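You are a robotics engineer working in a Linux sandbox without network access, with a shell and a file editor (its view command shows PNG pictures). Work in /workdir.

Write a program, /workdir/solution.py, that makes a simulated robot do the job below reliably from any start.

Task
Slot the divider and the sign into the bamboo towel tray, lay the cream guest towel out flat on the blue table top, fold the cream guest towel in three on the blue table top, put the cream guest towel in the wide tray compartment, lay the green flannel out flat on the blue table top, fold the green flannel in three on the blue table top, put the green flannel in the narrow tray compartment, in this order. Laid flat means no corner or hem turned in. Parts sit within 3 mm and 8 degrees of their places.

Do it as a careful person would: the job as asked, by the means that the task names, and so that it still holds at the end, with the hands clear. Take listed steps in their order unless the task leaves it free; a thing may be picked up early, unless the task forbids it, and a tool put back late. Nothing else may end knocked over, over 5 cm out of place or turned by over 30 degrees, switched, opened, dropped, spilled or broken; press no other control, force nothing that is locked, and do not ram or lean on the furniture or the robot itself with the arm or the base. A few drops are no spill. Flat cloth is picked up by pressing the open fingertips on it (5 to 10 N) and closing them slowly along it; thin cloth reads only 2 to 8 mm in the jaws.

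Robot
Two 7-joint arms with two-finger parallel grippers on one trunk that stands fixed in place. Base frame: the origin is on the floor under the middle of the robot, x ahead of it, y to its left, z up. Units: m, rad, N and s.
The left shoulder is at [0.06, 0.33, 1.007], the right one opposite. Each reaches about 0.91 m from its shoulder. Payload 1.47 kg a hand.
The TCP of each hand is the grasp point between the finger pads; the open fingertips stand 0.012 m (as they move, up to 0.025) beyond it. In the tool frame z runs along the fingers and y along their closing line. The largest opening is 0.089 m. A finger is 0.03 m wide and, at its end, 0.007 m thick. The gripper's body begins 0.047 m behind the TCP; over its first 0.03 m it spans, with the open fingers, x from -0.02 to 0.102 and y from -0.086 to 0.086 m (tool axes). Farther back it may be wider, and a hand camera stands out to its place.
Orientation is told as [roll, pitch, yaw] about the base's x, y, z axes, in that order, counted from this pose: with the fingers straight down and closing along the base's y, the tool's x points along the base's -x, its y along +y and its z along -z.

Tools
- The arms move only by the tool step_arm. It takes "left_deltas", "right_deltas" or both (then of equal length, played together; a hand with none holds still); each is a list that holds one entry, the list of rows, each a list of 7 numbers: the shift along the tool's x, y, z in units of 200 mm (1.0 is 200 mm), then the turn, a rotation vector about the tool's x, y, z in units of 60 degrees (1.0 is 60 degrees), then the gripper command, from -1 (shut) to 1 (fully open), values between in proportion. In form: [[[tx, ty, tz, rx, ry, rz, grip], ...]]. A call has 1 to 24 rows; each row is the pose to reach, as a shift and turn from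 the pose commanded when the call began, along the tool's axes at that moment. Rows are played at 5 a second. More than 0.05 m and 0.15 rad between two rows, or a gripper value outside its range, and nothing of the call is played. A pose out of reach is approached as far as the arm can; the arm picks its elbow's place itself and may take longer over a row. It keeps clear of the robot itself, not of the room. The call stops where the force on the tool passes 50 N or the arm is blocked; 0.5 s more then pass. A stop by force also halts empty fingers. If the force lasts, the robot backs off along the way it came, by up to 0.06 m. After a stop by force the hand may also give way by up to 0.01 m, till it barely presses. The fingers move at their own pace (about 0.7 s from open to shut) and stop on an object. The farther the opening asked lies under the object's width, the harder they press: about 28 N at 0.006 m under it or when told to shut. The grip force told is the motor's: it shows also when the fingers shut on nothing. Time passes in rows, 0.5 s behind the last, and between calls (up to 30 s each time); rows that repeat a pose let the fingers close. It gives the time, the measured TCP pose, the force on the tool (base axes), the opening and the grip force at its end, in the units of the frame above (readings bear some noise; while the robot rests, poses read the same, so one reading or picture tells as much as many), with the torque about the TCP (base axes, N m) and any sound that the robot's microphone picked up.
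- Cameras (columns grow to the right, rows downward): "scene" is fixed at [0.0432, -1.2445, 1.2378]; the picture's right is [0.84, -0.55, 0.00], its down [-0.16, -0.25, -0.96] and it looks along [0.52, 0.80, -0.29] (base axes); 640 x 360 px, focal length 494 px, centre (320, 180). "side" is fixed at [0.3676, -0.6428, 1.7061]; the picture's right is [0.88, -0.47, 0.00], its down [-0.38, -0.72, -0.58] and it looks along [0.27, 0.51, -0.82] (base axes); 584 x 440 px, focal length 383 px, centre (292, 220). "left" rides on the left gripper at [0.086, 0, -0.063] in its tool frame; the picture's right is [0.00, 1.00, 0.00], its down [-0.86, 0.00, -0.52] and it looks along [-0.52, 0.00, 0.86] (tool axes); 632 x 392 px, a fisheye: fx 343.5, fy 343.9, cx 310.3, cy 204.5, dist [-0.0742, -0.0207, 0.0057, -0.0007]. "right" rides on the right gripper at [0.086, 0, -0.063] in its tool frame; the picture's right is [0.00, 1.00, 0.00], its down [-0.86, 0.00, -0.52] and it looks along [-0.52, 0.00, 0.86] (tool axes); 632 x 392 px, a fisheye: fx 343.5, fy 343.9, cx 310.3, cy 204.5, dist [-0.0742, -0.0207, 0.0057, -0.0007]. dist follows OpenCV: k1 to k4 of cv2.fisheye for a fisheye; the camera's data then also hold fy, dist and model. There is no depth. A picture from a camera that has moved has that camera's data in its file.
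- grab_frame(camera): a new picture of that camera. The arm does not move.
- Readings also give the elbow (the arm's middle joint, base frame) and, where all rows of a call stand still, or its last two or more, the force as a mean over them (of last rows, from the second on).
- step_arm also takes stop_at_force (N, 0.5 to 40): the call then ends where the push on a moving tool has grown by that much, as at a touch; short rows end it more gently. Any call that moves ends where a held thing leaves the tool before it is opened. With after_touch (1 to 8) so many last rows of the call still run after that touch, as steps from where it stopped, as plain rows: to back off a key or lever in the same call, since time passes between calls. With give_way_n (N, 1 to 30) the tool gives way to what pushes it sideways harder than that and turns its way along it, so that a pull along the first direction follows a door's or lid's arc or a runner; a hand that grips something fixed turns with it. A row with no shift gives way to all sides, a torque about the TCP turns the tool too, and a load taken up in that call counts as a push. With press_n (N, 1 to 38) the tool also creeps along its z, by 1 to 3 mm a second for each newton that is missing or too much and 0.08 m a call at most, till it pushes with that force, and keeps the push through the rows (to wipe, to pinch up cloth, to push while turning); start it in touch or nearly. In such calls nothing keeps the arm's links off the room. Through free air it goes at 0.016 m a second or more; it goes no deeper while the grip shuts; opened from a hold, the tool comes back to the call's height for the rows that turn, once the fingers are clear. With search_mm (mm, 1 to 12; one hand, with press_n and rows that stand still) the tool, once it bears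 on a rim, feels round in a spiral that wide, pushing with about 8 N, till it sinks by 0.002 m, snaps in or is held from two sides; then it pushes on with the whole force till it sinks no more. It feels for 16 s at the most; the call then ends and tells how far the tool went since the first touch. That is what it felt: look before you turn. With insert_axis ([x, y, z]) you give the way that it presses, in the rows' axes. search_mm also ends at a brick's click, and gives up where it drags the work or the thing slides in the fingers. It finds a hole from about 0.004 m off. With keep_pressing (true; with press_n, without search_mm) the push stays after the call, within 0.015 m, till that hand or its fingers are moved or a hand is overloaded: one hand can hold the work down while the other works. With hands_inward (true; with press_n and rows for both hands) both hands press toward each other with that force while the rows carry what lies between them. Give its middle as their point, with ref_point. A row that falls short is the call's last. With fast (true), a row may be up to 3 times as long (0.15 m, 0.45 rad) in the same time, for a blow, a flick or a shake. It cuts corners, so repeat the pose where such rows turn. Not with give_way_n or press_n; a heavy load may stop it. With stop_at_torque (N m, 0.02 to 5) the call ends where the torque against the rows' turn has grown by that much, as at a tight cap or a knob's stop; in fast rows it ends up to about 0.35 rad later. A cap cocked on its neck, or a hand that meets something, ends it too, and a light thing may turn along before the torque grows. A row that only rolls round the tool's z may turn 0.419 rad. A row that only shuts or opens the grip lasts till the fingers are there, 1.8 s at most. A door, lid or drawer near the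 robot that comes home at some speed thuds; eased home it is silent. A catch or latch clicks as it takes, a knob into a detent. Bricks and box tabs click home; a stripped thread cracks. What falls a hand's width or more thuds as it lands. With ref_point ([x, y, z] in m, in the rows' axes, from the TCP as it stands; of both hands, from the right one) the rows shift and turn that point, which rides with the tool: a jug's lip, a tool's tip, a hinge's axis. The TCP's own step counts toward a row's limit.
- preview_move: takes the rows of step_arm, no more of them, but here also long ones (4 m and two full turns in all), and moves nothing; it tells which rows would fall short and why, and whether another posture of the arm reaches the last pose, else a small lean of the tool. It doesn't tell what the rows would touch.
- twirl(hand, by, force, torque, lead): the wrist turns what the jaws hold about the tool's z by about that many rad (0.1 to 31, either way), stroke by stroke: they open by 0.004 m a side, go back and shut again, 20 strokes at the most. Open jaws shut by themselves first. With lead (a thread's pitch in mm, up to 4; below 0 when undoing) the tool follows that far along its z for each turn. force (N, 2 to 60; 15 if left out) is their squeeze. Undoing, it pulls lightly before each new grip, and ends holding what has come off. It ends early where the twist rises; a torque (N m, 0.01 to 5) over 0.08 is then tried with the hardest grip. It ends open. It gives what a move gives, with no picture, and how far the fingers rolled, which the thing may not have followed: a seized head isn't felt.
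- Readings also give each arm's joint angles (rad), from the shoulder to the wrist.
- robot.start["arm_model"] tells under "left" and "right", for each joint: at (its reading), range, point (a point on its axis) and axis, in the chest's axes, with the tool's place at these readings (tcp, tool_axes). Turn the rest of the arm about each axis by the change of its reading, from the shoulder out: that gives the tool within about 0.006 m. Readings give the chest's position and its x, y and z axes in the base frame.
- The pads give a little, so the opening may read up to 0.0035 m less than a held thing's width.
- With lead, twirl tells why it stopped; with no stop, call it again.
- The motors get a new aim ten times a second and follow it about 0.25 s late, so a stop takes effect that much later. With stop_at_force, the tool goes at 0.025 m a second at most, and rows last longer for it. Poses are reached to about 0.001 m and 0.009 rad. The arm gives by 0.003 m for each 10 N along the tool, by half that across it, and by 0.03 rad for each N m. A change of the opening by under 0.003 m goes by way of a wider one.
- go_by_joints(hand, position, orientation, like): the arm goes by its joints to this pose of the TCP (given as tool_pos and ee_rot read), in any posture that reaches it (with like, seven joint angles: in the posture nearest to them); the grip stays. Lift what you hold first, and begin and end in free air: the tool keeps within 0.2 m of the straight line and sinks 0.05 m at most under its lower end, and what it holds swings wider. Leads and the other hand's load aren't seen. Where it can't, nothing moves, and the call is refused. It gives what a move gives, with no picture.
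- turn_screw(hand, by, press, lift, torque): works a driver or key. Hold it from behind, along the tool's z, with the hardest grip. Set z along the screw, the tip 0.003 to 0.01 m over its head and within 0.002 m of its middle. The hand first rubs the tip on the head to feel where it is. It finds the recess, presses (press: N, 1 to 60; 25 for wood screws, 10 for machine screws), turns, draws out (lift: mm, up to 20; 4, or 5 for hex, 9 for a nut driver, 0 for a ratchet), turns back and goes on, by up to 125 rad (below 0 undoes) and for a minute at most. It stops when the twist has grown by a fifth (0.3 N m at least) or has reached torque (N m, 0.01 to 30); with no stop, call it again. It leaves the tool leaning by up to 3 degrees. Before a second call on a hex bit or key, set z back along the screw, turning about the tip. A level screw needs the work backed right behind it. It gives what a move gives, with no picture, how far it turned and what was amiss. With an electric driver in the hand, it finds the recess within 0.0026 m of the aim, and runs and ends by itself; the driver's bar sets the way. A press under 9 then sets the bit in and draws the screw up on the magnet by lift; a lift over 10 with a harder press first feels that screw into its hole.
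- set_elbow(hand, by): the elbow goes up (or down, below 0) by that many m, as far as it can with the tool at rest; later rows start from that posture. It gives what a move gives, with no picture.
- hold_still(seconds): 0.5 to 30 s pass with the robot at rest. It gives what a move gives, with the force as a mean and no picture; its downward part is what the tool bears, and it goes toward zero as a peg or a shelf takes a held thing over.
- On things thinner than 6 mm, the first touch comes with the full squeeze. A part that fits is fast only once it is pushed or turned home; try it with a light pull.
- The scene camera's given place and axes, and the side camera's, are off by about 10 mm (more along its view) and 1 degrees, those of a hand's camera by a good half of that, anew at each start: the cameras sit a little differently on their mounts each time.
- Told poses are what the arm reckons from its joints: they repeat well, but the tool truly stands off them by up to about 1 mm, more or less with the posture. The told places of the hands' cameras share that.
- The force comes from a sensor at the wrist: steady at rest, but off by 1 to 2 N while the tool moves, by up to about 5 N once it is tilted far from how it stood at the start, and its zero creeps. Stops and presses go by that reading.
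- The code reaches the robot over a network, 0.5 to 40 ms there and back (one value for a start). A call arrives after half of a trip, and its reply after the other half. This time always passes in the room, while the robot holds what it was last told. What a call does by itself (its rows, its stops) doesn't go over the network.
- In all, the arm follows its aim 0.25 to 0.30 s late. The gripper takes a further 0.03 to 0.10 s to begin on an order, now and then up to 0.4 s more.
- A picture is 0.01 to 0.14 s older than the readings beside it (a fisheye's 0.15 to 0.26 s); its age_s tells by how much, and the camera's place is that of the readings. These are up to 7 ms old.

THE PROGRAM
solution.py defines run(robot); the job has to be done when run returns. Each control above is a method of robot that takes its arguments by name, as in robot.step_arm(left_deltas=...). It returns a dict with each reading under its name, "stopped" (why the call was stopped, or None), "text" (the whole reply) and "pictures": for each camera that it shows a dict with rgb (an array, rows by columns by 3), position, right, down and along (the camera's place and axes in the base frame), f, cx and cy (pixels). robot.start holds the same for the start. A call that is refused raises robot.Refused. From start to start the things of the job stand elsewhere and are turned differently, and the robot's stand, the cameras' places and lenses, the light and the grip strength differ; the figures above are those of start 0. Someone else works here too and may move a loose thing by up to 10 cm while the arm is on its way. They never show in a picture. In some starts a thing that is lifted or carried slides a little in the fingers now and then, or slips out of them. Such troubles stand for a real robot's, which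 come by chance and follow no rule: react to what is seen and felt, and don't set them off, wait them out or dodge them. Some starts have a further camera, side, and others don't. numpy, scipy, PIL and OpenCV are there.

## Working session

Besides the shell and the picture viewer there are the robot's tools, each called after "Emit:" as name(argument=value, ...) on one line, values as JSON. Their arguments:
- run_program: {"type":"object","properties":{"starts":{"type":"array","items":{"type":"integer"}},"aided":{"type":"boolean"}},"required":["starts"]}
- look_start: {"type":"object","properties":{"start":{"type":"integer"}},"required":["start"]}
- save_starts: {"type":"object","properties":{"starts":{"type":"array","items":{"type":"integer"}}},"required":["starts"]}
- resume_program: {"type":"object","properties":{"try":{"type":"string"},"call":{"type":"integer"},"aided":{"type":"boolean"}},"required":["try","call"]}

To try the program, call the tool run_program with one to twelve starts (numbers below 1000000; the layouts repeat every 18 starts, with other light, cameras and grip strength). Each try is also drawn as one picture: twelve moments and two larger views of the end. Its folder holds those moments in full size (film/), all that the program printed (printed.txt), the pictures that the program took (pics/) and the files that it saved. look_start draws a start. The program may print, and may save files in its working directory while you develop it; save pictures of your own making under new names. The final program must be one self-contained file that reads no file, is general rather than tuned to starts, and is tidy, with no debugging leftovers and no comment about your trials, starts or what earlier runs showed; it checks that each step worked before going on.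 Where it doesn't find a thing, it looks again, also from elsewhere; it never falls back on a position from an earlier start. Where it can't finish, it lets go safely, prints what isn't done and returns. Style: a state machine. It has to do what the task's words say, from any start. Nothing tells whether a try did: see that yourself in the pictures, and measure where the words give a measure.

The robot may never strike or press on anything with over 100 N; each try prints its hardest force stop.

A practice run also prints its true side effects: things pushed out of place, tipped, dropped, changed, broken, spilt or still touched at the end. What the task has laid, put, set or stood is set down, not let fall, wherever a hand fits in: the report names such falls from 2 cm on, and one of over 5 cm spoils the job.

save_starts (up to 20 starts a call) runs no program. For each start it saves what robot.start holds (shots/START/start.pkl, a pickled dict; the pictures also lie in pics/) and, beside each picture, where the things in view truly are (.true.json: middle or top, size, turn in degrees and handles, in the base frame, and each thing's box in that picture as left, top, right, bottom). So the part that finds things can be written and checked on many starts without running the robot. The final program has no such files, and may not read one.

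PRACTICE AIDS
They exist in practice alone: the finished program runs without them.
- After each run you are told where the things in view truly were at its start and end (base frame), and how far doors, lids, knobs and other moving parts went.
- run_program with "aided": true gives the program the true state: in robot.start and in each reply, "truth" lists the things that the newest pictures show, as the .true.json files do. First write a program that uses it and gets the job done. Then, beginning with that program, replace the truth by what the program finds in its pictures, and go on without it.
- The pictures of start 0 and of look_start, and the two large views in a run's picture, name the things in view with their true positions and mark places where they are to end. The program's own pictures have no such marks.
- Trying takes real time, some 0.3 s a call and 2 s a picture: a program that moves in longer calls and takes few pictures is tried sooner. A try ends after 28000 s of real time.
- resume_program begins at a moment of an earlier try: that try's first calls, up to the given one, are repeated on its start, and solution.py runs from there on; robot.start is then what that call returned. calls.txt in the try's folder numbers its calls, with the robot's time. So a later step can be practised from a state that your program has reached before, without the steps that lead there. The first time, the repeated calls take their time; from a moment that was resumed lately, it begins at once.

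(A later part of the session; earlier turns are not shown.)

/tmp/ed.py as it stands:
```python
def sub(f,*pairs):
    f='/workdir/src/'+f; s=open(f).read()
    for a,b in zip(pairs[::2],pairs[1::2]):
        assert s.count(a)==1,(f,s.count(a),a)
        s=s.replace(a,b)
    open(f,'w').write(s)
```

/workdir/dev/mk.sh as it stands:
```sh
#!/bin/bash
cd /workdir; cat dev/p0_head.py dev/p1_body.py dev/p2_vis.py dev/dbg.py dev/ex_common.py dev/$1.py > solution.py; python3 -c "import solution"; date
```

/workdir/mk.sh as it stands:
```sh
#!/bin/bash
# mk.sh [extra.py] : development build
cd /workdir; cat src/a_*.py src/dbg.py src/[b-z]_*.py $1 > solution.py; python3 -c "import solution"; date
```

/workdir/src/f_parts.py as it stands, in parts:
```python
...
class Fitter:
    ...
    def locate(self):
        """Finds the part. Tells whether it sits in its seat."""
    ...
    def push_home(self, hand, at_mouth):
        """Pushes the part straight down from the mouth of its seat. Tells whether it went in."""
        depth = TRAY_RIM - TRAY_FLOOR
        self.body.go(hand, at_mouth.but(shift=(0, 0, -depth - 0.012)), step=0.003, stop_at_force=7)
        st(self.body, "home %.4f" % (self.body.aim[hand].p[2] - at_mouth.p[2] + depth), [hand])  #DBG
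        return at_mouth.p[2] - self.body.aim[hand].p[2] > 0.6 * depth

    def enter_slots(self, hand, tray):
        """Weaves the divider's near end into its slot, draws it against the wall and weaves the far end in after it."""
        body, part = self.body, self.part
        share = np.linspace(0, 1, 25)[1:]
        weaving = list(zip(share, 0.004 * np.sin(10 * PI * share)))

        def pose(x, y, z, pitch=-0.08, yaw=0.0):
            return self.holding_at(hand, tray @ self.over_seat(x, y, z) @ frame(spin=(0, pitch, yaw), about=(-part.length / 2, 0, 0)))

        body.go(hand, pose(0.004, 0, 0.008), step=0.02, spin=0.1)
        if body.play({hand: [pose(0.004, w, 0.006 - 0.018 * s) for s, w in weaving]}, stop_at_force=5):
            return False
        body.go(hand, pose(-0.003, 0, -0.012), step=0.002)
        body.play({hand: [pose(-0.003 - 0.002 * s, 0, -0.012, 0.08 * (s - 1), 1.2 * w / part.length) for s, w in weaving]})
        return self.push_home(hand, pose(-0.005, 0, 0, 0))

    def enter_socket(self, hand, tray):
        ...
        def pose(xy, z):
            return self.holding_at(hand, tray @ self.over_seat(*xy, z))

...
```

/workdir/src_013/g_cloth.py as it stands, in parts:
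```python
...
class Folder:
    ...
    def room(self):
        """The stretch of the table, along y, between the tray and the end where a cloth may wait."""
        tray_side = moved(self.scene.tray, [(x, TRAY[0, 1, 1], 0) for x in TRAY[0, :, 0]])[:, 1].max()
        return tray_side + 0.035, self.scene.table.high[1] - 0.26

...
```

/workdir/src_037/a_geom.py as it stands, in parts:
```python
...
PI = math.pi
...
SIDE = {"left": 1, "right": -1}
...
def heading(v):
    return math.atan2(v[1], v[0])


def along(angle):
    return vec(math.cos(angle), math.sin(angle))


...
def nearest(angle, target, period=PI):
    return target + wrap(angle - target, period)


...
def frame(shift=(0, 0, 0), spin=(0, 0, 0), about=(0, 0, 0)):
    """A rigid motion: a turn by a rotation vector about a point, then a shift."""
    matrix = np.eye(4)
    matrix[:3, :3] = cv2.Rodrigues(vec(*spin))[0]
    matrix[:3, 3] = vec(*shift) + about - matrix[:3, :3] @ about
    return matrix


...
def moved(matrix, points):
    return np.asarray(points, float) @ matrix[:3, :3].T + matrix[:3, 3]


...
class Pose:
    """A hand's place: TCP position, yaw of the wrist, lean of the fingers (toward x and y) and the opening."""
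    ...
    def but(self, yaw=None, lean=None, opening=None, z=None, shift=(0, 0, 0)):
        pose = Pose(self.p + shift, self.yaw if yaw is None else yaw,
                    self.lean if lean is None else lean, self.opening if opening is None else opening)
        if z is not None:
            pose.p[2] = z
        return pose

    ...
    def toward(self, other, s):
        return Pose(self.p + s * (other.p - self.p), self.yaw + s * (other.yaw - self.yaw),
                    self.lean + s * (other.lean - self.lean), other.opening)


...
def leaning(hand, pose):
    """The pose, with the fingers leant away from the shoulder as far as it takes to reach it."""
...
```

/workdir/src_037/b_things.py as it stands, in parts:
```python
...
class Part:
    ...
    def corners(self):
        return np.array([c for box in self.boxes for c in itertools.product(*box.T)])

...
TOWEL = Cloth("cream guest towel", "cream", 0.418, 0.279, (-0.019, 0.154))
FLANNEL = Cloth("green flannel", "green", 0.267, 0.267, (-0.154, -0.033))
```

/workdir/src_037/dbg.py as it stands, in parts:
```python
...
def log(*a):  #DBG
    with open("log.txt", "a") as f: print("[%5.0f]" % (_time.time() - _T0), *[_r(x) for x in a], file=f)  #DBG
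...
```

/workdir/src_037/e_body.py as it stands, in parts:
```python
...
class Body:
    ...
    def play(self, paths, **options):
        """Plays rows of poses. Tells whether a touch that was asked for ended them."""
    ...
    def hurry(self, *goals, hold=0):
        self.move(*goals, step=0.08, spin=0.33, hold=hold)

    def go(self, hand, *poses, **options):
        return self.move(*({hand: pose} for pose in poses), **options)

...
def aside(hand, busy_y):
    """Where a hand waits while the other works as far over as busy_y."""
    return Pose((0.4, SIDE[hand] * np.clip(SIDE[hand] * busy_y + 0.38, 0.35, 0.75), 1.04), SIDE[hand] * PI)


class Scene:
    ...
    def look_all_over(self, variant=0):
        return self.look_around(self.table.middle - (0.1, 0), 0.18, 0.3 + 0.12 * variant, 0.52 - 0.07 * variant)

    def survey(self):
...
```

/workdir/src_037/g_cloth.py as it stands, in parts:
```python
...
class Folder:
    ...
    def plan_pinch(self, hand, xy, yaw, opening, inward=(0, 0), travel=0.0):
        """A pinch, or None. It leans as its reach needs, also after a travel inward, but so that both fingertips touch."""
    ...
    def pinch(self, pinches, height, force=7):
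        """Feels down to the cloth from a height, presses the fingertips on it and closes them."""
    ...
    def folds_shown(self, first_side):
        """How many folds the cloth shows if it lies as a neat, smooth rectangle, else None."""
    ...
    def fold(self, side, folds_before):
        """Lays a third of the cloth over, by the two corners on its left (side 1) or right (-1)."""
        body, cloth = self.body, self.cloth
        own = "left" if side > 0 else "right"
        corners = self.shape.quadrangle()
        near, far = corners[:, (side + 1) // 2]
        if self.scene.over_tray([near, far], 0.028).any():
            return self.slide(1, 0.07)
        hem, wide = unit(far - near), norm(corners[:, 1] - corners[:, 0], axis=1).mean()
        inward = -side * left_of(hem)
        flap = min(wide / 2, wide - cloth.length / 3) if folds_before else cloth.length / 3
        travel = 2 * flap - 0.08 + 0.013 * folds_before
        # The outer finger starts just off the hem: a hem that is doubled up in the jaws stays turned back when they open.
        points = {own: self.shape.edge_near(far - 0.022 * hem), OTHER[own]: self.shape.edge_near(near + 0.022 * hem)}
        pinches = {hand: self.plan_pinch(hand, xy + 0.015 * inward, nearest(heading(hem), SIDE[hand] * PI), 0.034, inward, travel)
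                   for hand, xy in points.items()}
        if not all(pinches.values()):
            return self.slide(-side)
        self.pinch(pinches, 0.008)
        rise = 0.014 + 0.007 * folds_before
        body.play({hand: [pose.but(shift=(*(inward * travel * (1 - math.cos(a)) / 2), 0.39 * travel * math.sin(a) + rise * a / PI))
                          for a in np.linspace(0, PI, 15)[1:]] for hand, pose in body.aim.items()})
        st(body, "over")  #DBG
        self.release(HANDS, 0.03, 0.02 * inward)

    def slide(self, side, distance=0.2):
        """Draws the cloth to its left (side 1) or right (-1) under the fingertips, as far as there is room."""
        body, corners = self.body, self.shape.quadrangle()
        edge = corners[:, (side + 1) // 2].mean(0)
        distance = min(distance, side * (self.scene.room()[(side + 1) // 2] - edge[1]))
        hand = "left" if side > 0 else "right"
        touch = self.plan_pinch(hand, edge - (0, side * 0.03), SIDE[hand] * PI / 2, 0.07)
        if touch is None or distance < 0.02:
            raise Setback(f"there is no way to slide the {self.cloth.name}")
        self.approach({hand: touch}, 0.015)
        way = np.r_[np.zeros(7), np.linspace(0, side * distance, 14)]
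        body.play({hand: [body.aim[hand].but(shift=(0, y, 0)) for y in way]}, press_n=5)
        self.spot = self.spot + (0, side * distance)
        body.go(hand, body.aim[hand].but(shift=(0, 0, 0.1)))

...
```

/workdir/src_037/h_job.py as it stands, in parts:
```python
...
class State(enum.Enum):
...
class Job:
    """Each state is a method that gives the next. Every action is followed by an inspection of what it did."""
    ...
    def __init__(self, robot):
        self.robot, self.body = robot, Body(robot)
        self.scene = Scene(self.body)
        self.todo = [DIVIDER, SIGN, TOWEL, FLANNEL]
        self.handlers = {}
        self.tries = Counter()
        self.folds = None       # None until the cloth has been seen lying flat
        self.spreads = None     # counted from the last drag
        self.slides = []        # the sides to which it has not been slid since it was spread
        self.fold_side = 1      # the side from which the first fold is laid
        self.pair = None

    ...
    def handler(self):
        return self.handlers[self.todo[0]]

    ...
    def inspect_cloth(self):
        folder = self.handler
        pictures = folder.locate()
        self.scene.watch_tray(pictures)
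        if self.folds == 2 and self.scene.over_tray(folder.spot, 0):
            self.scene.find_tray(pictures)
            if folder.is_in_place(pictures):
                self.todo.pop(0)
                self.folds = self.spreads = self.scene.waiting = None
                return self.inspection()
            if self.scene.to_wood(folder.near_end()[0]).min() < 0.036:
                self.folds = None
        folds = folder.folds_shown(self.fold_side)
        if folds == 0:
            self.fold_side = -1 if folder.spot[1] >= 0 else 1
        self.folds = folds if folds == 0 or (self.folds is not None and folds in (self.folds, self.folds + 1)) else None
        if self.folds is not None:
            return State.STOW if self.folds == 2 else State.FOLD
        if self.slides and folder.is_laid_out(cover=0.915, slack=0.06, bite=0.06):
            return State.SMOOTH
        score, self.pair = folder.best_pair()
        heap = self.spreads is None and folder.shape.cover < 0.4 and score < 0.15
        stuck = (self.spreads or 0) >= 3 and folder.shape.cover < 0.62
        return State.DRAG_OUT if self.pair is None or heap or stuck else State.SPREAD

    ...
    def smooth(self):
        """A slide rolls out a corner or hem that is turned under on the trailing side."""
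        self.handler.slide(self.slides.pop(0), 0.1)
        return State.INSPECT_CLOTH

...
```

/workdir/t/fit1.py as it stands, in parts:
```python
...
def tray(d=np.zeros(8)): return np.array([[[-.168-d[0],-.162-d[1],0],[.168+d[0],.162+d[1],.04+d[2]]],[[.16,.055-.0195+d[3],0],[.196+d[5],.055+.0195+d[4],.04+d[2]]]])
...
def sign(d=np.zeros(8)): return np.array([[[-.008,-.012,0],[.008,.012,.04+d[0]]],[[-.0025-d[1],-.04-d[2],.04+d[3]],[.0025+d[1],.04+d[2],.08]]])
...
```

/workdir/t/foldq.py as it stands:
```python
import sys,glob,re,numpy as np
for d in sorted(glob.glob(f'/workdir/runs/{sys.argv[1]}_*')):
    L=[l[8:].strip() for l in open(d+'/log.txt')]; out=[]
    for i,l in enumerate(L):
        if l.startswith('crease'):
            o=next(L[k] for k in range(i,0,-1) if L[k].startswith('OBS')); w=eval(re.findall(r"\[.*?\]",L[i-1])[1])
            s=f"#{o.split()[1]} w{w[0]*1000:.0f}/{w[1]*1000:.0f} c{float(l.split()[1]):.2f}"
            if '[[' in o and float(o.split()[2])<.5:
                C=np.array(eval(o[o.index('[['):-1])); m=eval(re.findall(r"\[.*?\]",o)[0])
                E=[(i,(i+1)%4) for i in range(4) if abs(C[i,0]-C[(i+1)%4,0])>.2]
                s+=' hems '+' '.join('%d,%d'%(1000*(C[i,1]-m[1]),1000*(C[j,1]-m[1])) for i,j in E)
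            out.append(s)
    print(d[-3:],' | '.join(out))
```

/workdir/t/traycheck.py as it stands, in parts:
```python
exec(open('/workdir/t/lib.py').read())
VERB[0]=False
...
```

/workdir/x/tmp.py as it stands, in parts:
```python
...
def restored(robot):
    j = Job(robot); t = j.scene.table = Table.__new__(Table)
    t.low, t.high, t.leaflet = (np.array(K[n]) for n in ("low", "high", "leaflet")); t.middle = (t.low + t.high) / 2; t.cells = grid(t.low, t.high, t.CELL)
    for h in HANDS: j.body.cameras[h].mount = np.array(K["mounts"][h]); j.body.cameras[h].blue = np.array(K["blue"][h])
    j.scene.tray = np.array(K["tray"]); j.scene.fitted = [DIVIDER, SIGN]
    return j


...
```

```bash
cd /workdir; cat > /tmp/e.py <<'E'
import sys; sys.path.insert(0,'/workdir/t')
from ed import sub
sub('g_cloth.py','''            return self.slide(1, 0.07)
''','''            return self.slide(1, 0.04)
''','''        pinches = {hand: self.plan_pinch(hand, xy + 0.015 * inward, nearest(heading(hem), SIDE[hand] * PI), 0.034, inward, travel)
                   for hand, xy in points.items()}
        if not all(pinches.values()):
            return self.slide(-side)
        self.pinch(pinches, 0.008)
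        rise = 0.014 + 0.007 * folds_before
        body.play({hand: [pose.but(shift=(*(inward * travel * (1 - math.cos(a)) / 2), 0.39 * travel * math.sin(a) + rise * a / PI))
                          for a in np.linspace(0, PI, 15)[1:]] for hand, pose in body.aim.items()})
''','''        pinches = {}
        for hand, xy in points.items():
            plan = hand, xy + 0.015 * inward, nearest(heading(hem), SIDE[hand] * PI), 0.034, inward
            pinches[hand] = self.plan_pinch(*plan, travel) or self.plan_pinch(*plan, travel / 2)
        if not all(pinches.values()):
            return self.slide(-1 if self.spot[1] > 0 else 1)
        self.pinch(pinches, 0.008)
        rise = 0.014 + 0.007 * folds_before
        arc = [(*(inward * travel * (1 - math.cos(a)) / 2), 0.39 * travel * math.sin(a) + rise * a / PI) for a in np.linspace(0, PI, 15)[1:]]
        log("leans", [(p.pose.lean, leaning(h, body.aim[h].but(shift=arc[-1])).lean) for h, p in pinches.items()])  #DBG
        body.play({hand: [leaning(hand, pose.but(shift=shift)) for shift in arc] for hand, pose in body.aim.items()})
''','''        edge = corners[:, (side + 1) // 2].mean(0)
        distance = min(distance, side * (self.scene.room()[(side + 1) // 2] - edge[1]))
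        hand = "left" if side > 0 else "right"
        touch = self.plan_pinch(hand, edge - (0, side * 0.03), SIDE[hand] * PI / 2, 0.07)
''','''        edge = corners[:, (side + 1) // 2]
        distance = min(distance, *side * (self.scene.room()[(side + 1) // 2] - edge[:, 1]))
        hand = "left" if side > 0 else "right"
        touch = self.plan_pinch(hand, edge.mean(0) - (0, side * 0.03), SIDE[hand] * PI / 2, 0.07)
''','''        way = np.r_[np.zeros(7), np.linspace(0, side * distance, 14)]
        body.play({hand: [body.aim[hand].but(shift=(0, y, 0)) for y in way]}, press_n=5)
''','''        way = np.r_[np.zeros(10), np.linspace(0, side * distance, 14)]
        body.play({hand: [body.aim[hand].but(shift=(0, y, 0)) for y in way]}, press_n=7)
''','''    def slide(self, side, distance=0.2):''','''    def slide(self, side, distance=0.16):''')
sub('h_job.py','''        self.spreads = None     # counted from the last drag
''','''        self.stalls = 0         # inspections in a row that have shown the same number of folds
        self.spreads = None     # counted from the last drag
''','''        folds = folder.folds_shown(self.fold_side)
''','''        folds = folder.folds_shown(self.fold_side) if self.stalls < 5 else None
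        self.stalls = self.stalls + 1 if folds is not None and folds == self.folds else 0
''','''        self.handler.slide(self.slides.pop(0), 0.1)''','''        self.handler.slide(self.slides.pop(0), 0.085)''')
sub('f_parts.py','''        return self.push_home(hand, pose(-0.005, 0, 0, 0))
''','''        if self.push_home(hand, pose(-0.005, 0, 0, 0)):
            return True
        self.hold[hand] = frame((-0.004, 0, 0)) @ self.hold[hand]       # it may lie farther ahead in the jaws than it seems
        return False
''')
E
python3 /tmp/e.py; cat > x/go543.py <<'E'

def run(robot):
    j = restored(robot); pics = j.scene.look_all_over()
    j.handlers = {thing: (Fitter if isinstance(thing, Part) else Folder)(j.scene, thing, pics) for thing in j.todo}
    j.handlers[FLANNEL].locate(); j.scene.waiting = j.handlers[FLANNEL].shape
    j.todo = [TOWEL, FLANNEL]; j.spreads = 1; j.slides = []
    j.first = State.INSPECT_CLOTH; j.run()
E
cat x/head543.py x/go543.py > x/tmp.py; ./mk.sh x/tmp.py
```

```text
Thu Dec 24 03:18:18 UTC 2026
```

Emit:
resume_program(try="037_start543", call=286, aided=true)

```text
start 543: the program ran to its end; ended at 722 s after 176 calls; force stops 0; side effects: none; picture: runs/039_start543/film.png
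truly, at the start (base frame, m): dark divider middle [0.661, 0.114, 0.762], turned -123.0 degrees; towel sign middle [0.711, 0.328, 0.78], turned -129.0 degrees; cream guest towel middle [0.676, 0.612, 0.765], its own corners [[0.664, 0.687, 0.743], [0.606, 0.601, 0.743], [0.663, 0.467, 0.743], [0.655, 0.691, 0.793]], 23% lying open; blue table top top [0.67, 0.15, 0.74], turned -90.0 degrees; wide tray compartment top [0.565, -0.158, 0.746], turned -90.0 degrees; green flannel middle [0.455, 0.505, 0.762], its own corners [[0.492, 0.482, 0.744], [0.429, 0.413, 0.745], [0.365, 0.444, 0.746], [0.548, 0.532, 0.755]], 30% lying open; narrow tray compartment top [0.565, -0.319, 0.746], turned -90.0 degrees; bamboo towel tray middle [0.579, -0.225, 0.76], turned -90.0 degrees; towel tray leaflet middle [0.914, 0.095, 0.873], turned -90.0 degrees
truly, at the end (base frame, m): dark divider middle [0.548, -0.25, 0.768], turned 89.0 degrees; towel sign middle [0.73, -0.172, 0.786], turned -90.0 degrees; cream guest towel middle [0.549, -0.154, 0.757], its own corners [[0.692, -0.223, 0.76], [0.415, -0.214, 0.767], [0.417, -0.098, 0.769], [0.685, -0.107, 0.767]], 33% lying open; blue table top top [0.67, 0.15, 0.74], turned -90.0 degrees; wide tray compartment top [0.549, -0.157, 0.746], turned -91.0 degrees; green flannel middle [0.552, -0.319, 0.757], its own corners [[0.682, -0.36, 0.783], [0.685, -0.292, 0.763], [0.42, -0.284, 0.757], [0.419, -0.346, 0.771]], 35% lying open; narrow tray compartment top [0.547, -0.318, 0.746], turned -91.0 degrees; bamboo towel tray middle [0.563, -0.225, 0.76], turned -91.0 degrees; towel tray leaflet middle [0.914, 0.095, 0.873], turned -90.0 degrees
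```

```bash
cd /workdir; grep "STATE\|leans\|SETBACK\|rect" runs/039_start543/log.txt | cut -c9-200 | head -40; python3 t/foldq.py 039; cat > x/push_tray.py <<'E'

def run(robot):
    j = Job(robot); body, scene = j.body, j.scene
    j.survey()
    rng = np.random.default_rng(int(robot.start["pictures"]["left"]["rgb"].sum()))
    d = rng.uniform(0.08, 0.1) * along(rng.uniform(-1.2, 0.3) if scene.tray[1, 3] < -0.3 else PI / 2)
    p = Pose(moved(scene.tray, (0, 0, 0.05)), -PI, opening=0.05)
    body.hurry({"right": p.but(z=0.9), "left": aside("left", 0)}, {"right": p, "left": aside("left", 0)})
    def shove(a, b):
        a, b = (Pose(moved(scene.tray, (*q, 0.047)), -PI, opening=0.0) for q in (a, b))
        body.go("right", a.but(z=0.86), a, step=0.03); body.go("right", b, step=0.01); body.go("right", a.toward(b, 0.9), a.toward(b, 0.9).but(z=0.88))
    if abs(d[0]) > 0.01: shove((0.12, 0), (0.146 + d[0], 0))
    s = np.sign(d[1]); shove((d[0], s * 0.12), (d[0], s * 0.15 + d[1]))
    log("PUSHED", d)
    j.run()
E
./mk.sh x/push_tray.py
```

```text
STATE INSPECT_CLOTH cream guest towel t=464.9
rect [0.2721, 0.2811] [0.4174, 0.4188] -0.0436 [0.0017, 0.0029, 0.0057, 0.0052] 0.9896
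STATE FOLD cream guest towel t=469.1
leans [[[0.1312, 0.0559], [0.3803, 0.3288]], [[0.0, -0.0], [0.0048, -0.0042]]]
STATE INSPECT_CLOTH cream guest towel t=483.1
rect [0.285, 0.2792] [0.2707, 0.2645] -0.0407 [0.0041, 0.0037, 0.0012, 0.0013] 0.647
STATE FOLD cream guest towel t=493.1
STATE INSPECT_CLOTH cream guest towel t=502.6
rect [0.2839, 0.2771] [0.2758, 0.2719] -0.0403 [0.0053, 0.0035, 0.0023, 0.0027] 0.6571
STATE FOLD cream guest towel t=507.3
leans [[[0.0, -0.0], [0.0092, 0.0045]], [[0.0, 0.0], [0.0001, 0.002]]]
STATE INSPECT_CLOTH cream guest towel t=521.5
rect [0.2836, 0.2891] [0.1237, 0.1209] -0.0469 [0.0031, 0.0036, 0.002, 0.0038] 0.2997
STATE STOW cream guest towel t=530.1
STATE INSPECT_CLOTH cream guest towel t=552.8
STATE INSPECT_CLOTH green flannel t=561.4
rect [0.1383, 0.1341] [0.1611, 0.1613] -0.671 [0.0249, 0.0351, 0.0015, 0.0102] 0.2804
STATE DRAG_OUT green flannel t=571.0
STATE INSPECT_CLOTH green flannel t=591.3
rect [0.1576, 0.1872] [0.2898, 0.277] -0.6711 [0.0031, 0.0033, 0.0471, 0.0355] 0.5677
STATE SPREAD green flannel t=599.4
STATE INSPECT_CLOTH green flannel t=623.1
STATE SPREAD green flannel t=627.1
STATE INSPECT_CLOTH green flannel t=648.0
rect [0.2689, 0.265] [0.2669, 0.2691] 0.0292 [0.0048, 0.0032, 0.0029, 0.0045] 1.0011
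STATE FOLD green flannel t=652.0
leans [[[0.0, 0.0], [0.0029, 0.0031]], [[0.0, 0.0], [0.0021, -0.0049]]]
STATE INSPECT_CLOTH green flannel t=666.1
rect [0.2746, 0.2673] [0.1761, 0.1775] -0.0115 [0.0026, 0.0041, 0.002, 0.0032] 0.6719
STATE FOLD green flannel t=669.8
leans [[[0.0, -0.0], [0.0009, -0.007]], [[0.0, 0.0], [0.001, 0.002]]]
STATE INSPECT_CLOTH green flannel t=682.1
rect [0.2758, 0.2765] [0.0867, 0.0856] -0.0118 [0.0016, 0.0046, 0.0043, 0.0029] 0.3336
STATE STOW green flannel t=685.9
STATE INSPECT_CLOTH green flannel t=709.7
STATE CHECK_ALL [] t=715.0
543 #3 w271/264 c0.01 | #4 w276/272 c0.01 | #5 w124/121 c0.02 hems -66,-52 60,40 | #11 w176/178 c0.01 | #12 w87/86 c0.01 hems 33,35 -26,-27
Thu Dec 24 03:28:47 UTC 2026
```

Emit:
run_program(starts=[612,613,614,615,617,620,630,632,633], aided=true)

```text
start 612: the program ran to its end; ended at 577 s after 367 calls; force stops 0; side effects: none; picture: runs/040_start612/film.png
truly, at the start (base frame, m): dark divider middle [0.717, -0.055, 0.762], turned 65.0 degrees; towel sign middle [0.7, 0.081, 0.78], turned -89.0 degrees; cream guest towel middle [0.789, 0.413, 0.764], its own corners [[0.762, 0.489, 0.743], [0.729, 0.391, 0.743], [0.803, 0.268, 0.743], [0.764, 0.491, 0.793]], 22% lying open; blue table top top [0.77, -0.05, 0.74], turned -90.0 degrees; wide tray compartment top [0.665, -0.358, 0.746], turned -90.0 degrees; green flannel middle [0.569, 0.388, 0.763], its own corners [[0.605, 0.372, 0.743], [0.556, 0.286, 0.749], [0.491, 0.319, 0.748], [0.657, 0.437, 0.755]], 30% lying open; narrow tray compartment top [0.665, -0.519, 0.746], turned -90.0 degrees; bamboo towel tray middle [0.679, -0.425, 0.76], turned -90.0 degrees
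truly, at the end (base frame, m): dark divider middle [0.713, -0.546, 0.768], turned 91.0 degrees; towel sign middle [0.891, -0.46, 0.786], turned -90.0 degrees; cream guest towel middle [0.711, -0.446, 0.756], its own corners [[0.574, -0.39, 0.755], [0.848, -0.394, 0.759], [0.851, -0.523, 0.75], [0.574, -0.511, 0.764]], 34% lying open; blue table top top [0.77, -0.05, 0.74], turned -90.0 degrees; wide tray compartment top [0.71, -0.452, 0.746], turned -89.0 degrees; green flannel middle [0.724, -0.608, 0.757], its own corners [[0.858, -0.651, 0.762], [0.852, -0.568, 0.774], [0.589, -0.568, 0.763], [0.594, -0.635, 0.756]], 36% lying open; narrow tray compartment top [0.714, -0.613, 0.746], turned -89.0 degrees; bamboo towel tray middle [0.725, -0.519, 0.76], turned -89.0 degrees; towel tray leaflet middle [1.002, -0.066, 0.873], turned -92.0 degrees

start 613: the program ran to its end; ended at 559 s after 366 calls; force stops 0; side effects: none; picture: runs/040_start613/film.png
truly, at the start (base frame, m): dark divider middle [0.572, -0.202, 0.762], turned -54.0 degrees; towel sign middle [0.768, -0.022, 0.78], turned -113.0 degrees; cream guest towel middle [0.665, 0.152, 0.763], its own corners [[0.668, 0.233, 0.743], [0.597, 0.155, 0.743], [0.61, 0.015, 0.743], [0.667, 0.235, 0.78]], 23% lying open; blue table top top [0.67, -0.25, 0.74], turned -90.0 degrees; wide tray compartment top [0.565, -0.558, 0.746], turned -90.0 degrees; green flannel middle [0.447, 0.072, 0.761], its own corners [[0.494, 0.057, 0.744], [0.455, -0.028, 0.743], [0.385, -0.011, 0.747], [0.519, 0.12, 0.745]], 30% lying open; narrow tray compartment top [0.565, -0.719, 0.746], turned -90.0 degrees; bamboo towel tray middle [0.579, -0.625, 0.76], turned -90.0 degrees
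truly, at the end (base frame, m): dark divider middle [0.649, -0.692, 0.768], turned -89.0 degrees; towel sign middle [0.829, -0.608, 0.786], turned -90.0 degrees; cream guest towel middle [0.639, -0.593, 0.757], its own corners [[0.512, -0.661, 0.762], [0.754, -0.681, 0.757], [0.778, -0.563, 0.766], [0.508, -0.535, 0.761]], 33% lying open; blue table top top [0.67, -0.25, 0.74], turned -90.0 degrees; wide tray compartment top [0.648, -0.598, 0.746], turned -89.0 degrees; green flannel middle [0.652, -0.751, 0.755], its own corners [[0.786, -0.726, 0.758], [0.788, -0.791, 0.765], [0.523, -0.79, 0.765], [0.521, -0.722, 0.757]], 36% lying open; narrow tray compartment top [0.65, -0.759, 0.746], turned -89.0 degrees; bamboo towel tray middle [0.663, -0.665, 0.76], turned -89.0 degrees; towel tray leaflet middle [0.909, -0.25, 0.873], turned -90.0 degrees

start 614: the program ran to its end; ended at 780 s after 519 calls; force stops 0; side effects: none; picture: runs/040_start614/film.png
truly, at the start (base frame, m): dark divider middle [0.622, -0.264, 0.762], turned -95.0 degrees; towel sign middle [0.704, -0.109, 0.78], turned -114.0 degrees; cream guest towel middle [0.738, 0.156, 0.765], its own corners [[0.75, 0.234, 0.744], [0.672, 0.166, 0.743], [0.679, 0.034, 0.743], [0.744, 0.229, 0.791]], 22% lying open; blue table top top [0.72, -0.3, 0.74], turned -90.0 degrees; wide tray compartment top [0.615, -0.608, 0.746], turned -90.0 degrees; green flannel middle [0.527, 0.107, 0.761], its own corners [[0.569, 0.084, 0.743], [0.513, 0.008, 0.748], [0.443, 0.038, 0.747], [0.613, 0.141, 0.748]], 30% lying open; narrow tray compartment top [0.615, -0.769, 0.746], turned -90.0 degrees
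truly, at the end (base frame, m): dark divider middle [0.775, -0.734, 0.768], turned -105.0 degrees; towel sign middle [0.992, -0.735, 0.748], turned 165.0 degrees; cream guest towel middle [0.738, 0.156, 0.765], its own corners [[0.75, 0.234, 0.744], [0.672, 0.166, 0.743], [0.679, 0.034, 0.743], [0.744, 0.229, 0.791]], 22% lying open; blue table top top [0.72, -0.3, 0.74], turned -90.0 degrees; wide tray compartment top [0.8, -0.645, 0.746], turned -105.0 degrees; green flannel middle [0.527, 0.107, 0.761], its own corners [[0.569, 0.084, 0.743], [0.513, 0.008, 0.748], [0.443, 0.038, 0.747], [0.613, 0.141, 0.748]], 30% lying open; narrow tray compartment top [0.759, -0.8, 0.746], turned -105.0 degrees
e arm was blocked; the commanded pose is now the measured one
RECOVER: a pose was out of reach
While setting down: a pose was out of reach
RECOVER: stopped in row 2 (right hand): the arm was blocked (hand on something outside); the commanded pose is now the measured one
SLOT_IN: stopped in row 5 (right hand): the arm was blocked (forearm on something outside); the commanded pose is now the measured one
SLOT_IN: stopped in row 5 (right hand): the arm was blocked (forearm on something outside); the commanded pose is now the measured one
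SLOT_IN: stopped in row 5 (right hand): the arm was blocked; the commanded pose is now the measured one
SLOT_IN: stopped in row 6 (right hand): the arm was blocked (forearm on something outside); the commanded pose is now the measured one
RECOVER: a pose was out of reach
While setting down: a pose was out of reach
STAND_UP: stopped in row 7 (right hand): the arm was blocked (forearm on something outside); the commanded pose is now the measured one
RECOVER: it found no way there; nothing moved
STAND_UP: stopped in row 8 (right hand): the arm was blocked (forearm on something outside); the commanded pose is now the measured one
STAND_UP: stopped in row 8 (right hand): the arm was blocked (forearm on something outside); the commanded pose is now the measured one
STAND_UP: stopped in row 8 (right hand): the arm was blocked (forearm on something outside); the commanded pose is now the measured one
STAND_UP: stopped in row 9 (right hand): the arm was blocked (forearm on something outside); the commanded pose is now the measured one
STAND_UP: stopped in row 9 (right hand): the arm was blocked (hand on something outside); the commanded pose is now the measured one
STAND_UP: stopped in row 9 (right hand): the arm was blocked (forearm on something outside); the commanded pose is now the measured one
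STAND_UP: a pose was out of reach
STAND_UP: stopped in row 8 (right hand): the arm was blocked (forearm on something outside); the commanded pose is now the measured one
STAND_UP: stopped in row 9 (right hand): the arm was blocked (forearm on something outside); the commanded pose is now the measured one
STAND_UP: stopped in row 14 (right hand): the arm was blocked; the commanded pose is now the measured one
INSPECT_PART: the sign is not in sight
Not done: slot in the sign, lay out the cream guest towel, fold the cream guest towel, put away the cream guest towel, lay out the green flannel, fold the green flannel, put away the green flannel

start 615: the program ran to its end; ended at 823 s after 509 calls; force stops 0; side effects: none; picture: runs/040_start615/film.png
truly, at the start (base frame, m): dark divider middle [0.661, 0.114, 0.762], turned -123.0 degrees; towel sign middle [0.711, 0.328, 0.78], turned -129.0 degrees; cream guest towel middle [0.676, 0.612, 0.765], its own corners [[0.664, 0.687, 0.743], [0.606, 0.601, 0.743], [0.663, 0.467, 0.743], [0.655, 0.691, 0.793]], 23% lying open; blue table top top [0.67, 0.15, 0.74], turned -90.0 degrees; wide tray compartment top [0.565, -0.158, 0.746], turned -90.0 degrees; green flannel middle [0.455, 0.505, 0.762], its own corners [[0.492, 0.482, 0.744], [0.429, 0.413, 0.745], [0.365, 0.444, 0.746], [0.548, 0.532, 0.755]], 30% lying open; narrow tray compartment top [0.565, -0.319, 0.746], turned -90.0 degrees; bamboo towel tray middle [0.579, -0.225, 0.76], turned -90.0 degrees
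truly, at the end (base frame, m): dark divider middle [0.561, -0.148, 0.768], turned 90.0 degrees; towel sign middle [0.743, -0.068, 0.786], turned -90.0 degrees; cream guest towel middle [0.561, -0.057, 0.758], its own corners [[0.423, -0.115, 0.765], [0.683, -0.124, 0.762], [0.701, -0.013, 0.771], [0.434, -0.013, 0.769]], 30% lying open; blue table top top [0.67, 0.15, 0.74], turned -90.0 degrees; wide tray compartment top [0.561, -0.054, 0.746], turned -90.0 degrees; green flannel middle [0.563, -0.22, 0.755], its own corners [[0.696, -0.267, 0.764], [0.432, -0.249, 0.763], [0.441, -0.177, 0.757], [0.699, -0.201, 0.758]], 35% lying open; narrow tray compartment top [0.561, -0.215, 0.746], turned -90.0 degrees; bamboo towel tray middle [0.575, -0.122, 0.76], turned -90.0 degrees; towel tray leaflet middle [0.914, 0.095, 0.873], turned -90.0 degrees
BRING: stopped in row 19 (left hand): the held thing left the tool; the commanded pose is now the measured one
FOLD: stopped in row 3 (right hand): the held thing left the tool; the commanded pose is now the measured one

start 617: the program ran to its end; ended at 624 s after 405 calls; force stops 0; side effects: none; picture: runs/040_start617/film.png
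truly, at the start (base frame, m): dark divider middle [0.642, -0.082, 0.762], turned 113.0 degrees; towel sign middle [0.76, 0.096, 0.78], turned -70.0 degrees; cream guest towel middle [0.715, 0.302, 0.763], its own corners [[0.718, 0.383, 0.743], [0.647, 0.305, 0.743], [0.66, 0.165, 0.743], [0.717, 0.385, 0.78]], 23% lying open; blue table top top [0.72, -0.1, 0.74], turned -90.0 degrees; wide tray compartment top [0.615, -0.408, 0.746], turned -90.0 degrees; green flannel middle [0.517, 0.293, 0.761], its own corners [[0.564, 0.287, 0.744], [0.537, 0.199, 0.743], [0.465, 0.202, 0.747], [0.583, 0.358, 0.751]], 30% lying open; narrow tray compartment top [0.615, -0.569, 0.746], turned -90.0 degrees
truly, at the end (base frame, m): dark divider middle [0.695, -0.547, 0.768], turned 90.0 degrees; towel sign middle [0.876, -0.466, 0.786], turned -90.0 degrees; cream guest towel middle [0.693, -0.447, 0.756], its own corners [[0.825, -0.527, 0.773], [0.558, -0.512, 0.768], [0.556, -0.389, 0.754], [0.831, -0.396, 0.756]], 34% lying open; blue table top top [0.72, -0.1, 0.74], turned -90.0 degrees; wide tray compartment top [0.695, -0.454, 0.746], turned -90.0 degrees; green flannel middle [0.7, -0.612, 0.756], its own corners [[0.566, -0.642, 0.758], [0.829, -0.656, 0.756], [0.837, -0.572, 0.774], [0.571, -0.564, 0.767]], 36% lying open; narrow tray compartment top [0.696, -0.615, 0.746], turned -90.0 degrees; bamboo towel tray middle [0.709, -0.521, 0.76], turned -90.0 degrees; towel tray leaflet middle [0.958, -0.096, 0.873], turned -90.0 degrees
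BRING: stopped in row 8 (left hand): the held thing left the tool; the commanded pose is now the measured one

start 620: the program ran to its end; ended at 606 s after 400 calls; force stops 0; side effects: none; picture: runs/040_start620/film.png
truly, at the start (base frame, m): dark divider middle [0.734, -0.227, 0.762], turned 144.0 degrees; towel sign middle [0.8, 0.011, 0.78], turned -72.0 degrees; cream guest towel middle [0.755, 0.244, 0.763], its own corners [[0.761, 0.328, 0.743], [0.688, 0.252, 0.743], [0.706, 0.107, 0.743], [0.764, 0.324, 0.788]], 23% lying open; blue table top top [0.72, -0.2, 0.74], turned -90.0 degrees; wide tray compartment top [0.615, -0.508, 0.746], turned -90.0 degrees; green flannel middle [0.526, 0.2, 0.762], its own corners [[0.565, 0.203, 0.743], [0.561, 0.104, 0.75], [0.495, 0.1, 0.748], [0.568, 0.295, 0.751]], 32% lying open; narrow tray compartment top [0.615, -0.669, 0.746], turned -90.0 degrees
truly, at the end (base frame, m): dark divider middle [0.661, -0.69, 0.768], turned 91.0 degrees; towel sign middle [0.84, -0.606, 0.786], turned -89.0 degrees; cream guest towel middle [0.659, -0.601, 0.755], its own corners [[0.521, -0.661, 0.757], [0.792, -0.667, 0.755], [0.804, -0.538, 0.771], [0.527, -0.531, 0.762]], 35% lying open; blue table top top [0.72, -0.2, 0.74], turned -90.0 degrees; wide tray compartment top [0.658, -0.597, 0.746], turned -89.0 degrees; green flannel middle [0.666, -0.747, 0.757], its own corners [[0.788, -0.793, 0.774], [0.801, -0.728, 0.758], [0.536, -0.714, 0.758], [0.537, -0.779, 0.769]], 33% lying open; narrow tray compartment top [0.662, -0.758, 0.746], turned -89.0 degrees; bamboo towel tray middle [0.674, -0.664, 0.76], turned -89.0 degrees; towel tray leaflet middle [0.956, -0.303, 0.873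], turned -88.0 degrees
SLOT_IN: stopped in row 8 (right hand): the held thing left the tool; the commanded pose is now the measured one
SLOT_IN: stopped in row 15 (right hand): the held thing left the tool; the commanded pose is now the measured one
SPREAD: a pinch missed the cream guest towel

start 630: the program ran to its end; ended at 679 s after 441 calls; force stops 0; side effects: none; picture: runs/040_start630/film.png
truly, at the start (base frame, m): dark divider middle [0.717, -0.055, 0.762], turned 65.0 degrees; towel sign middle [0.7, 0.081, 0.78], turned -89.0 degrees; cream guest towel middle [0.789, 0.413, 0.764], its own corners [[0.762, 0.489, 0.743], [0.729, 0.391, 0.743], [0.803, 0.268, 0.743], [0.764, 0.491, 0.793]], 22% lying open; blue table top top [0.77, -0.05, 0.74], turned -90.0 degrees; wide tray compartment top [0.665, -0.358, 0.746], turned -90.0 degrees; green flannel middle [0.569, 0.388, 0.763], its own corners [[0.605, 0.372, 0.743], [0.556, 0.286, 0.749], [0.491, 0.319, 0.748], [0.657, 0.437, 0.755]], 30% lying open; narrow tray compartment top [0.665, -0.519, 0.746], turned -90.0 degrees
truly, at the end (base frame, m): dark divider middle [0.751, -0.503, 0.768], turned 93.0 degrees; towel sign middle [0.928, -0.414, 0.786], turned -87.0 degrees; cream guest towel middle [0.745, -0.411, 0.757], its own corners [[0.885, -0.462, 0.764], [0.62, -0.466, 0.766], [0.609, -0.343, 0.766], [0.881, -0.338, 0.758]], 33% lying open; blue table top top [0.77, -0.05, 0.74], turned -90.0 degrees; wide tray compartment top [0.747, -0.409, 0.746], turned -87.0 degrees; green flannel middle [0.756, -0.566, 0.756], its own corners [[0.624, -0.597, 0.756], [0.626, -0.525, 0.764], [0.892, -0.518, 0.763], [0.89, -0.598, 0.749]], 36% lying open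; narrow tray compartment top [0.755, -0.57, 0.746], turned -87.0 degrees; bamboo towel tray middle [0.764, -0.476, 0.76], turned -87.0 degrees; towel tray leaflet middle [1.014, -0.063, 0.873], turned -89.0 degrees

start 632: the program ran to its end; ended at 926 s after 576 calls; force stops 0; side effects: none; picture: runs/040_start632/film.png
truly, at the start (base frame, m): dark divider middle [0.622, -0.264, 0.762], turned -95.0 degrees; towel sign middle [0.704, -0.109, 0.78], turned -114.0 degrees; cream guest towel middle [0.738, 0.156, 0.765], its own corners [[0.75, 0.234, 0.744], [0.672, 0.166, 0.743], [0.679, 0.034, 0.743], [0.744, 0.229, 0.791]], 22% lying open; blue table top top [0.72, -0.3, 0.74], turned -90.0 degrees; wide tray compartment top [0.615, -0.608, 0.746], turned -90.0 degrees; green flannel middle [0.527, 0.107, 0.761], its own corners [[0.569, 0.084, 0.743], [0.513, 0.009, 0.748], [0.443, 0.038, 0.747], [0.613, 0.141, 0.748]], 30% lying open; narrow tray compartment top [0.615, -0.769, 0.746], turned -90.0 degrees; bamboo towel tray middle [0.629, -0.675, 0.76], turned -90.0 degrees
truly, at the end (base frame, m): dark divider middle [0.727, -0.701, 0.768], turned -96.0 degrees; towel sign middle [0.791, -0.479, 0.748], turned 52.0 degrees; cream guest towel middle [0.738, 0.156, 0.765], its own corners [[0.75, 0.234, 0.744], [0.672, 0.166, 0.743], [0.679, 0.034, 0.743], [0.744, 0.229, 0.791]], 22% lying open; blue table top top [0.72, -0.3, 0.74], turned -90.0 degrees; wide tray compartment top [0.738, -0.608, 0.746], turned -96.0 degrees; green flannel middle [0.527, 0.107, 0.761], its own corners [[0.569, 0.084, 0.743], [0.513, 0.009, 0.748], [0.443, 0.038, 0.747], [0.613, 0.141, 0.748]], 30% lying open; narrow tray compartment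 top [0.721, -0.768, 0.746], turned -96.0 degrees
SLOT_IN: stopped in row 10 (right hand): the arm was blocked (hand on something outside); the commanded pose is now the measured one
RECOVER: a pose was out of reach
While setting down: a pose was out of reach
SLOT_IN: stopped in row 5 (right hand): the arm was blocked (forearm on something outside); the commanded pose is now the measured one
SLOT_IN: stopped in row 5 (right hand): the arm was blocked (forearm on something outside); the commanded pose is now the measured one
SLOT_IN: stopped in row 5 (right hand): the arm was blocked; the commanded pose is now the measured one
RECOVER: a pose was out of reach
While setting down: a pose was out of reach
RECOVER: stopped in row 2 (right hand): the arm was blocked (hand on something outside); the commanded pose is now the measured one
SLOT_IN: a pose was out of reach
RECOVER: a pose was out of reach
SLOT_IN: a pose was out of reach
RECOVER: a pose was out of reach
SLOT_IN: a pose was out of reach
RECOVER: a pose was out of reach
SLOT_IN: a pose was out of reach
RECOVER: a pose was out of reach
SLOT_IN: a pose was out of reach
RECOVER: a pose was out of reach
Not done: slot in the sign, lay out the cream guest towel, fold the cream guest towel, put away the cream guest towel, lay out the green flannel, fold the green flannel, put away the green flannel

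start 633: the program ran to its end; ended at 684 s after 432 calls; force stops 0; side effects: none; picture: runs/040_start633/film.png
truly, at the start (base frame, m): dark divider middle [0.661, 0.114, 0.762], turned -123.0 degrees; towel sign middle [0.711, 0.328, 0.78], turned -129.0 degrees; cream guest towel middle [0.676, 0.612, 0.765], its own corners [[0.664, 0.687, 0.743], [0.606, 0.601, 0.743], [0.663, 0.467, 0.743], [0.655, 0.691, 0.793]], 23% lying open; blue table top top [0.67, 0.15, 0.74], turned -90.0 degrees; wide tray compartment top [0.565, -0.158, 0.746], turned -90.0 degrees; green flannel middle [0.455, 0.505, 0.762], its own corners [[0.492, 0.482, 0.744], [0.429, 0.413, 0.745], [0.365, 0.444, 0.746], [0.548, 0.532, 0.755]], 30% lying open; narrow tray compartment top [0.565, -0.319, 0.746], turned -90.0 degrees; bamboo towel tray middle [0.579, -0.225, 0.76], turned -90.0 degrees
truly, at the end (base frame, m): dark divider middle [0.559, -0.153, 0.768], turned 89.0 degrees; towel sign middle [0.741, -0.073, 0.786], turned -91.0 degrees; cream guest towel middle [0.557, -0.059, 0.758], its own corners [[0.686, -0.002, 0.765], [0.427, -0.016, 0.768], [0.43, -0.13, 0.765], [0.701, -0.116, 0.761]], 31% lying open; blue table top top [0.67, 0.15, 0.74], turned -90.0 degrees; wide tray compartment top [0.56, -0.059, 0.746], turned -90.0 degrees; green flannel middle [0.557, -0.216, 0.755], its own corners [[0.436, -0.266, 0.767], [0.426, -0.188, 0.756], [0.689, -0.187, 0.757], [0.701, -0.244, 0.764]], 35% lying open; narrow tray compartment top [0.559, -0.22, 0.746], turned -90.0 degrees; bamboo towel tray middle [0.574, -0.127, 0.76], turned -90.0 degrees; towel tray leaflet middle [0.914, 0.095, 0.873], turned -90.0 degrees
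```

```bash
cd /workdir; for s in 612 613 617 620 630 632 614; do echo == $s; grep "hover right\|peck\|home\|PUSHED" runs/040_start$s/log.txt | cut -c9-110 | head -9; done; python3 t/foldq.py 040
```

```text
== 612
PUSHED [0.0464, -0.0858]
hover right 627 1.0 [-0.0013, 0.0016, -0.0003] 0.0019 -3.5792 [0.0166, -0.0093]
home -0.0008 t=101.0 stopped in row 12 (right hand): the force on the tool changed by as mu ['r', [0.7
hover right 385 0.8625 [-0.003, 0.0001, -0.0002] 0.0047 -3.1182 [0.7098, 0.0166]
peck 0 -0.0034 [-0.0006, 0.0006] t=137.8 stopped in row 12 (right hand): the force on the tool changed
peck 1 -0.0039 [-0.0007, 0.0001] t=140.7 stopped in row 7 (right hand): the force on the tool changed 
peck 2 -0.0031 [0.0003, -0.0008] t=143.6 stopped in row 7 (right hand): the force on the tool changed 
peck 3 -0.0030 [0.0012, 0.0014] t=146.5 stopped in row 7 (right hand): the force on the tool changed b
peck 4 -0.0049 [-0.0014, -0.0006] t=149.6 stopped in row 8 (right hand): the force on the tool changed
== 613
PUSHED [0.0891, -0.0293]
hover right 585 1.0 [0.0, 0.0015, -0.0006] 0.001 -2.5203 [0.008, -0.0003]
home -0.0006 t=99.8 stopped in row 11 (right hand): the force on the tool changed by as mu ['r', [0.65
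hover right 372 0.9565 [-0.0023, 0.0009, -0.0001] -0.0085 -3.5264 [0.5468, -0.2215]
peck 0 -0.0038 [-0.0002, 0.0002] t=136.7 stopped in row 12 (right hand): the force on the tool changed
peck 1 -0.0034 [0.0002, 0.0005] t=139.1 stopped in row 5 (right hand): the force on the tool changed b
peck 2 -0.0045 [-0.0006, -0.0007] t=142.2 stopped in row 8 (right hand): the force on the tool changed
peck 3 -0.0031 [0.0011, 0.0007] t=144.9 stopped in row 6 (right hand): the force on the tool changed b
peck 4 -0.0191 [-0.0012, 0.0] t=149.8  ['r', [0.8288, -0.6075, 0.8285], [-0.3, -0.4, 0.0], 0.0799] 
== 617
PUSHED [0.0785, -0.0353]
hover right 600 1.0 [0.0004, -0.0006, -0.0003] -0.0007 -2.7352 [0.0, 0.0]
home -0.0004 t=105.4 stopped in row 11 (right hand): the force on the tool changed by as mu ['r', [0.6
hover right 390 0.9853 [-0.0, -0.0013, -0.0003] 0.0042 -3.1438 [0.61, -0.0013]
peck 0 -0.0050 [-0.0004, -0.0002] t=194.4 stopped in row 13 (right hand): the force on the tool change
peck 1 -0.0048 [-0.0005, 0.0002] t=197.5 stopped in row 8 (right hand): the force on the tool changed 
peck 2 -0.0043 [-0.0002, 0.0003] t=200.4 stopped in row 7 (right hand): the force on the tool changed 
peck 3 -0.0036 [0.0004, 0.0008] t=203.3 stopped in row 7 (right hand): the force on the tool changed b
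peck 4 -0.0196 [-0.0006, -0.0005] t=208.4  ['r', [0.8759, -0.4651, 0.8299], [-0.3, -0.4, -0.1], 0.0801
== 620
PUSHED [0.0479, -0.078]
hover right 615 1.0 [-0.0016, -0.0005, -0.0001] -0.0001 -2.1978 [0.0117, 0.0162]
hover right 615 1.0 [-0.0009, 0.0014, -0.0003] 0.0034 -2.22 [0.0121, 0.0159]
home -0.0012 t=130.9 stopped in row 12 (right hand): the force on the tool changed by as mu ['r', [0.6
hover right 392 0.9959 [-0.0028, 0.0003, -0.0004] 0.0022 -2.8406 [0.6208, 0.1927]
hover right 394 0.9855 [-0.0012, 0.0003, -0.0003] 0.0024 -3.1347 [0.65, 0.0045]
peck 0 -0.0038 [-0.0005, -0.0001] t=191.9 stopped in row 11 (right hand): the force on the tool change
peck 1 -0.0036 [-0.0005, 0.0004] t=194.8 stopped in row 7 (right hand): the force on the tool changed 
peck 2 -0.0021 [0.0012, -0.0001] t=197.6 stopped in row 7 (right hand): the force on the tool changed 
== 630
PUSHED [0.079, -0.0434]
hover right 641 1.0 [0.0002, -0.0009, -0.0003] 0.0031 -3.5829 [0.0723, -0.0342]
home 0.0012 t=99.9 stopped in row 11 (right hand): the force on the tool changed by as mu ['r', [0.747
hover right 415 0.9961 [-0.0015, -0.0016, -0.0016] -0.0002 -3.117 [1.0097, 0.0248]
peck 0 -0.0045 [-0.0002, 0.0003] t=140.1 stopped in row 15 (right hand): the force on the tool changed
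peck 1 -0.0046 [-0.0004, 0.0005] t=143.0 stopped in row 7 (right hand): the force on the tool changed 
peck 2 -0.0043 [-0.0004, -0.0012] t=145.9 stopped in row 7 (right hand): the force on the tool changed
peck 3 -0.0045 [0.0007, 0.0014] t=148.8 stopped in row 7 (right hand): the force on the tool changed b
peck 4 -0.0045 [-0.0009, -0.0] t=151.7 stopped in row 7 (right hand): the force on the tool changed by
== 632
PUSHED [0.0892, -0.0249]
hover right 698 1.0 [-0.0013, -0.0016, -0.0001] -0.0018 -3.2336 [0.3784, -0.0349]
home 0.0006 t=111.3 stopped in row 11 (right hand): the force on the tool changed by as mu ['r', [0.70
hover right 480 1.0 [-0.0011, -0.0028, 0.0011] 0.001 -3.556 [1.0161, -0.4469]
hover right 380 0.9277 [-0.0036, -0.008, -0.0017] 0.0014 -3.1319 [0.7858, -0.2265]
hover right 298 0.9811 [0.0003, -0.0023, 0.0016] 0.0006 -0.282 [-0.1193, 0.0346]
hover right 470 0.9556 [-0.0013, -0.004, 0.0009] -0.0116 -3.1292 [1.1099, 0.0138]
hover right 474 0.956 [-0.0018, -0.0026, 0.001] -0.0125 -3.1094 [1.1094, 0.0358]
hover right 475 0.9622 [-0.0023, -0.0026, 0.0011] -0.0139 -3.0944 [1.1088, 0.0524]
== 614
PUSHED [0.0797, -0.0472]
hover right 694 1.0 [-0.0006, 0.0006, -0.0003] -0.0005 -3.2366 [0.4181, -0.0398]
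home -0.0011 t=112.7 stopped in row 12 (right hand): the force on the tool changed by as mu ['r', [0.6
hover right 440 1.0 [-0.0009, 0.0005, -0.0021] 0.0016 -3.5622 [1.0133, -0.4532]
hover right 372 0.8718 [0.0026, 0.0004, -0.0013] 0.0007 -0.3587 [0.2289, -0.1168]
hover right 437 0.9498 [-0.0006, -0.0006, -0.002] 0.0033 -3.1322 [1.11, 0.0104]
hover right 438 0.9478 [-0.0008, -0.0001, -0.002] -0.0017 -3.1211 [1.1098, 0.0227]
hover right 434 0.9387 [-0.0005, 0.0002, -0.0019] -0.003 -3.112 [1.1095, 0.0329]
hover right 436 0.945 [0.0004, -0.0009, -0.0015] -0.0034 -3.1085 [1.1094, 0.0367]
612 #8 w284/283 c0.01 | #9 w132/131 c0.02 hems 65,60 -64,-61 | #15 w184/189 c0.01 | #16 w91/92 c0.01 hems 32,30 -33,-32
613 #8 w282/275 c0.01 | #9 w132/132 c0.01 hems -66,-65 46,48 | #15 w184/183 c0.01 | #16 w91/90 c0.01 hems -38,-33 30,28
614 
615 #12 w266/264 c0.01 | #13 w271/269 c0.02 | #14 w127/131 c0.03 hems -47,-63 39,54 | #22 w175/184 c0.01 | #23 w82/92 c0.01 hems -33,-37 34,33
617 #9 w280/285 c0.01 | #10 w134/139 c0.01 hems -61,-63 59,47 | #15 w182/188 c0.01 | #16 w91/94 c0.01 hems -34,-29 36,39
620 #8 w282/284 c0.01 | #9 w132/136 c0.01 hems -57,-62 63,68 | #15 w176/175 c0.02 | #16 w85/90 c0.01 hems 22,36 -27,-27
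630 #7 w282/282 c0.02 | #8 w135/132 c0.02 hems -59,-44 69,54 | #16 w188/187 c0.01 | #17 w97/89 c0.01 hems 42,34 -35,-29
632 
633 #12 w272/271 c0.01 | #13 w277/278 c0.01 | #14 w128/129 c0.02 hems 44,50 -56,-66 | #21 w188/187 c0.01 | #22 w94/95 c0.01 hems 28,37 -31,-45
```

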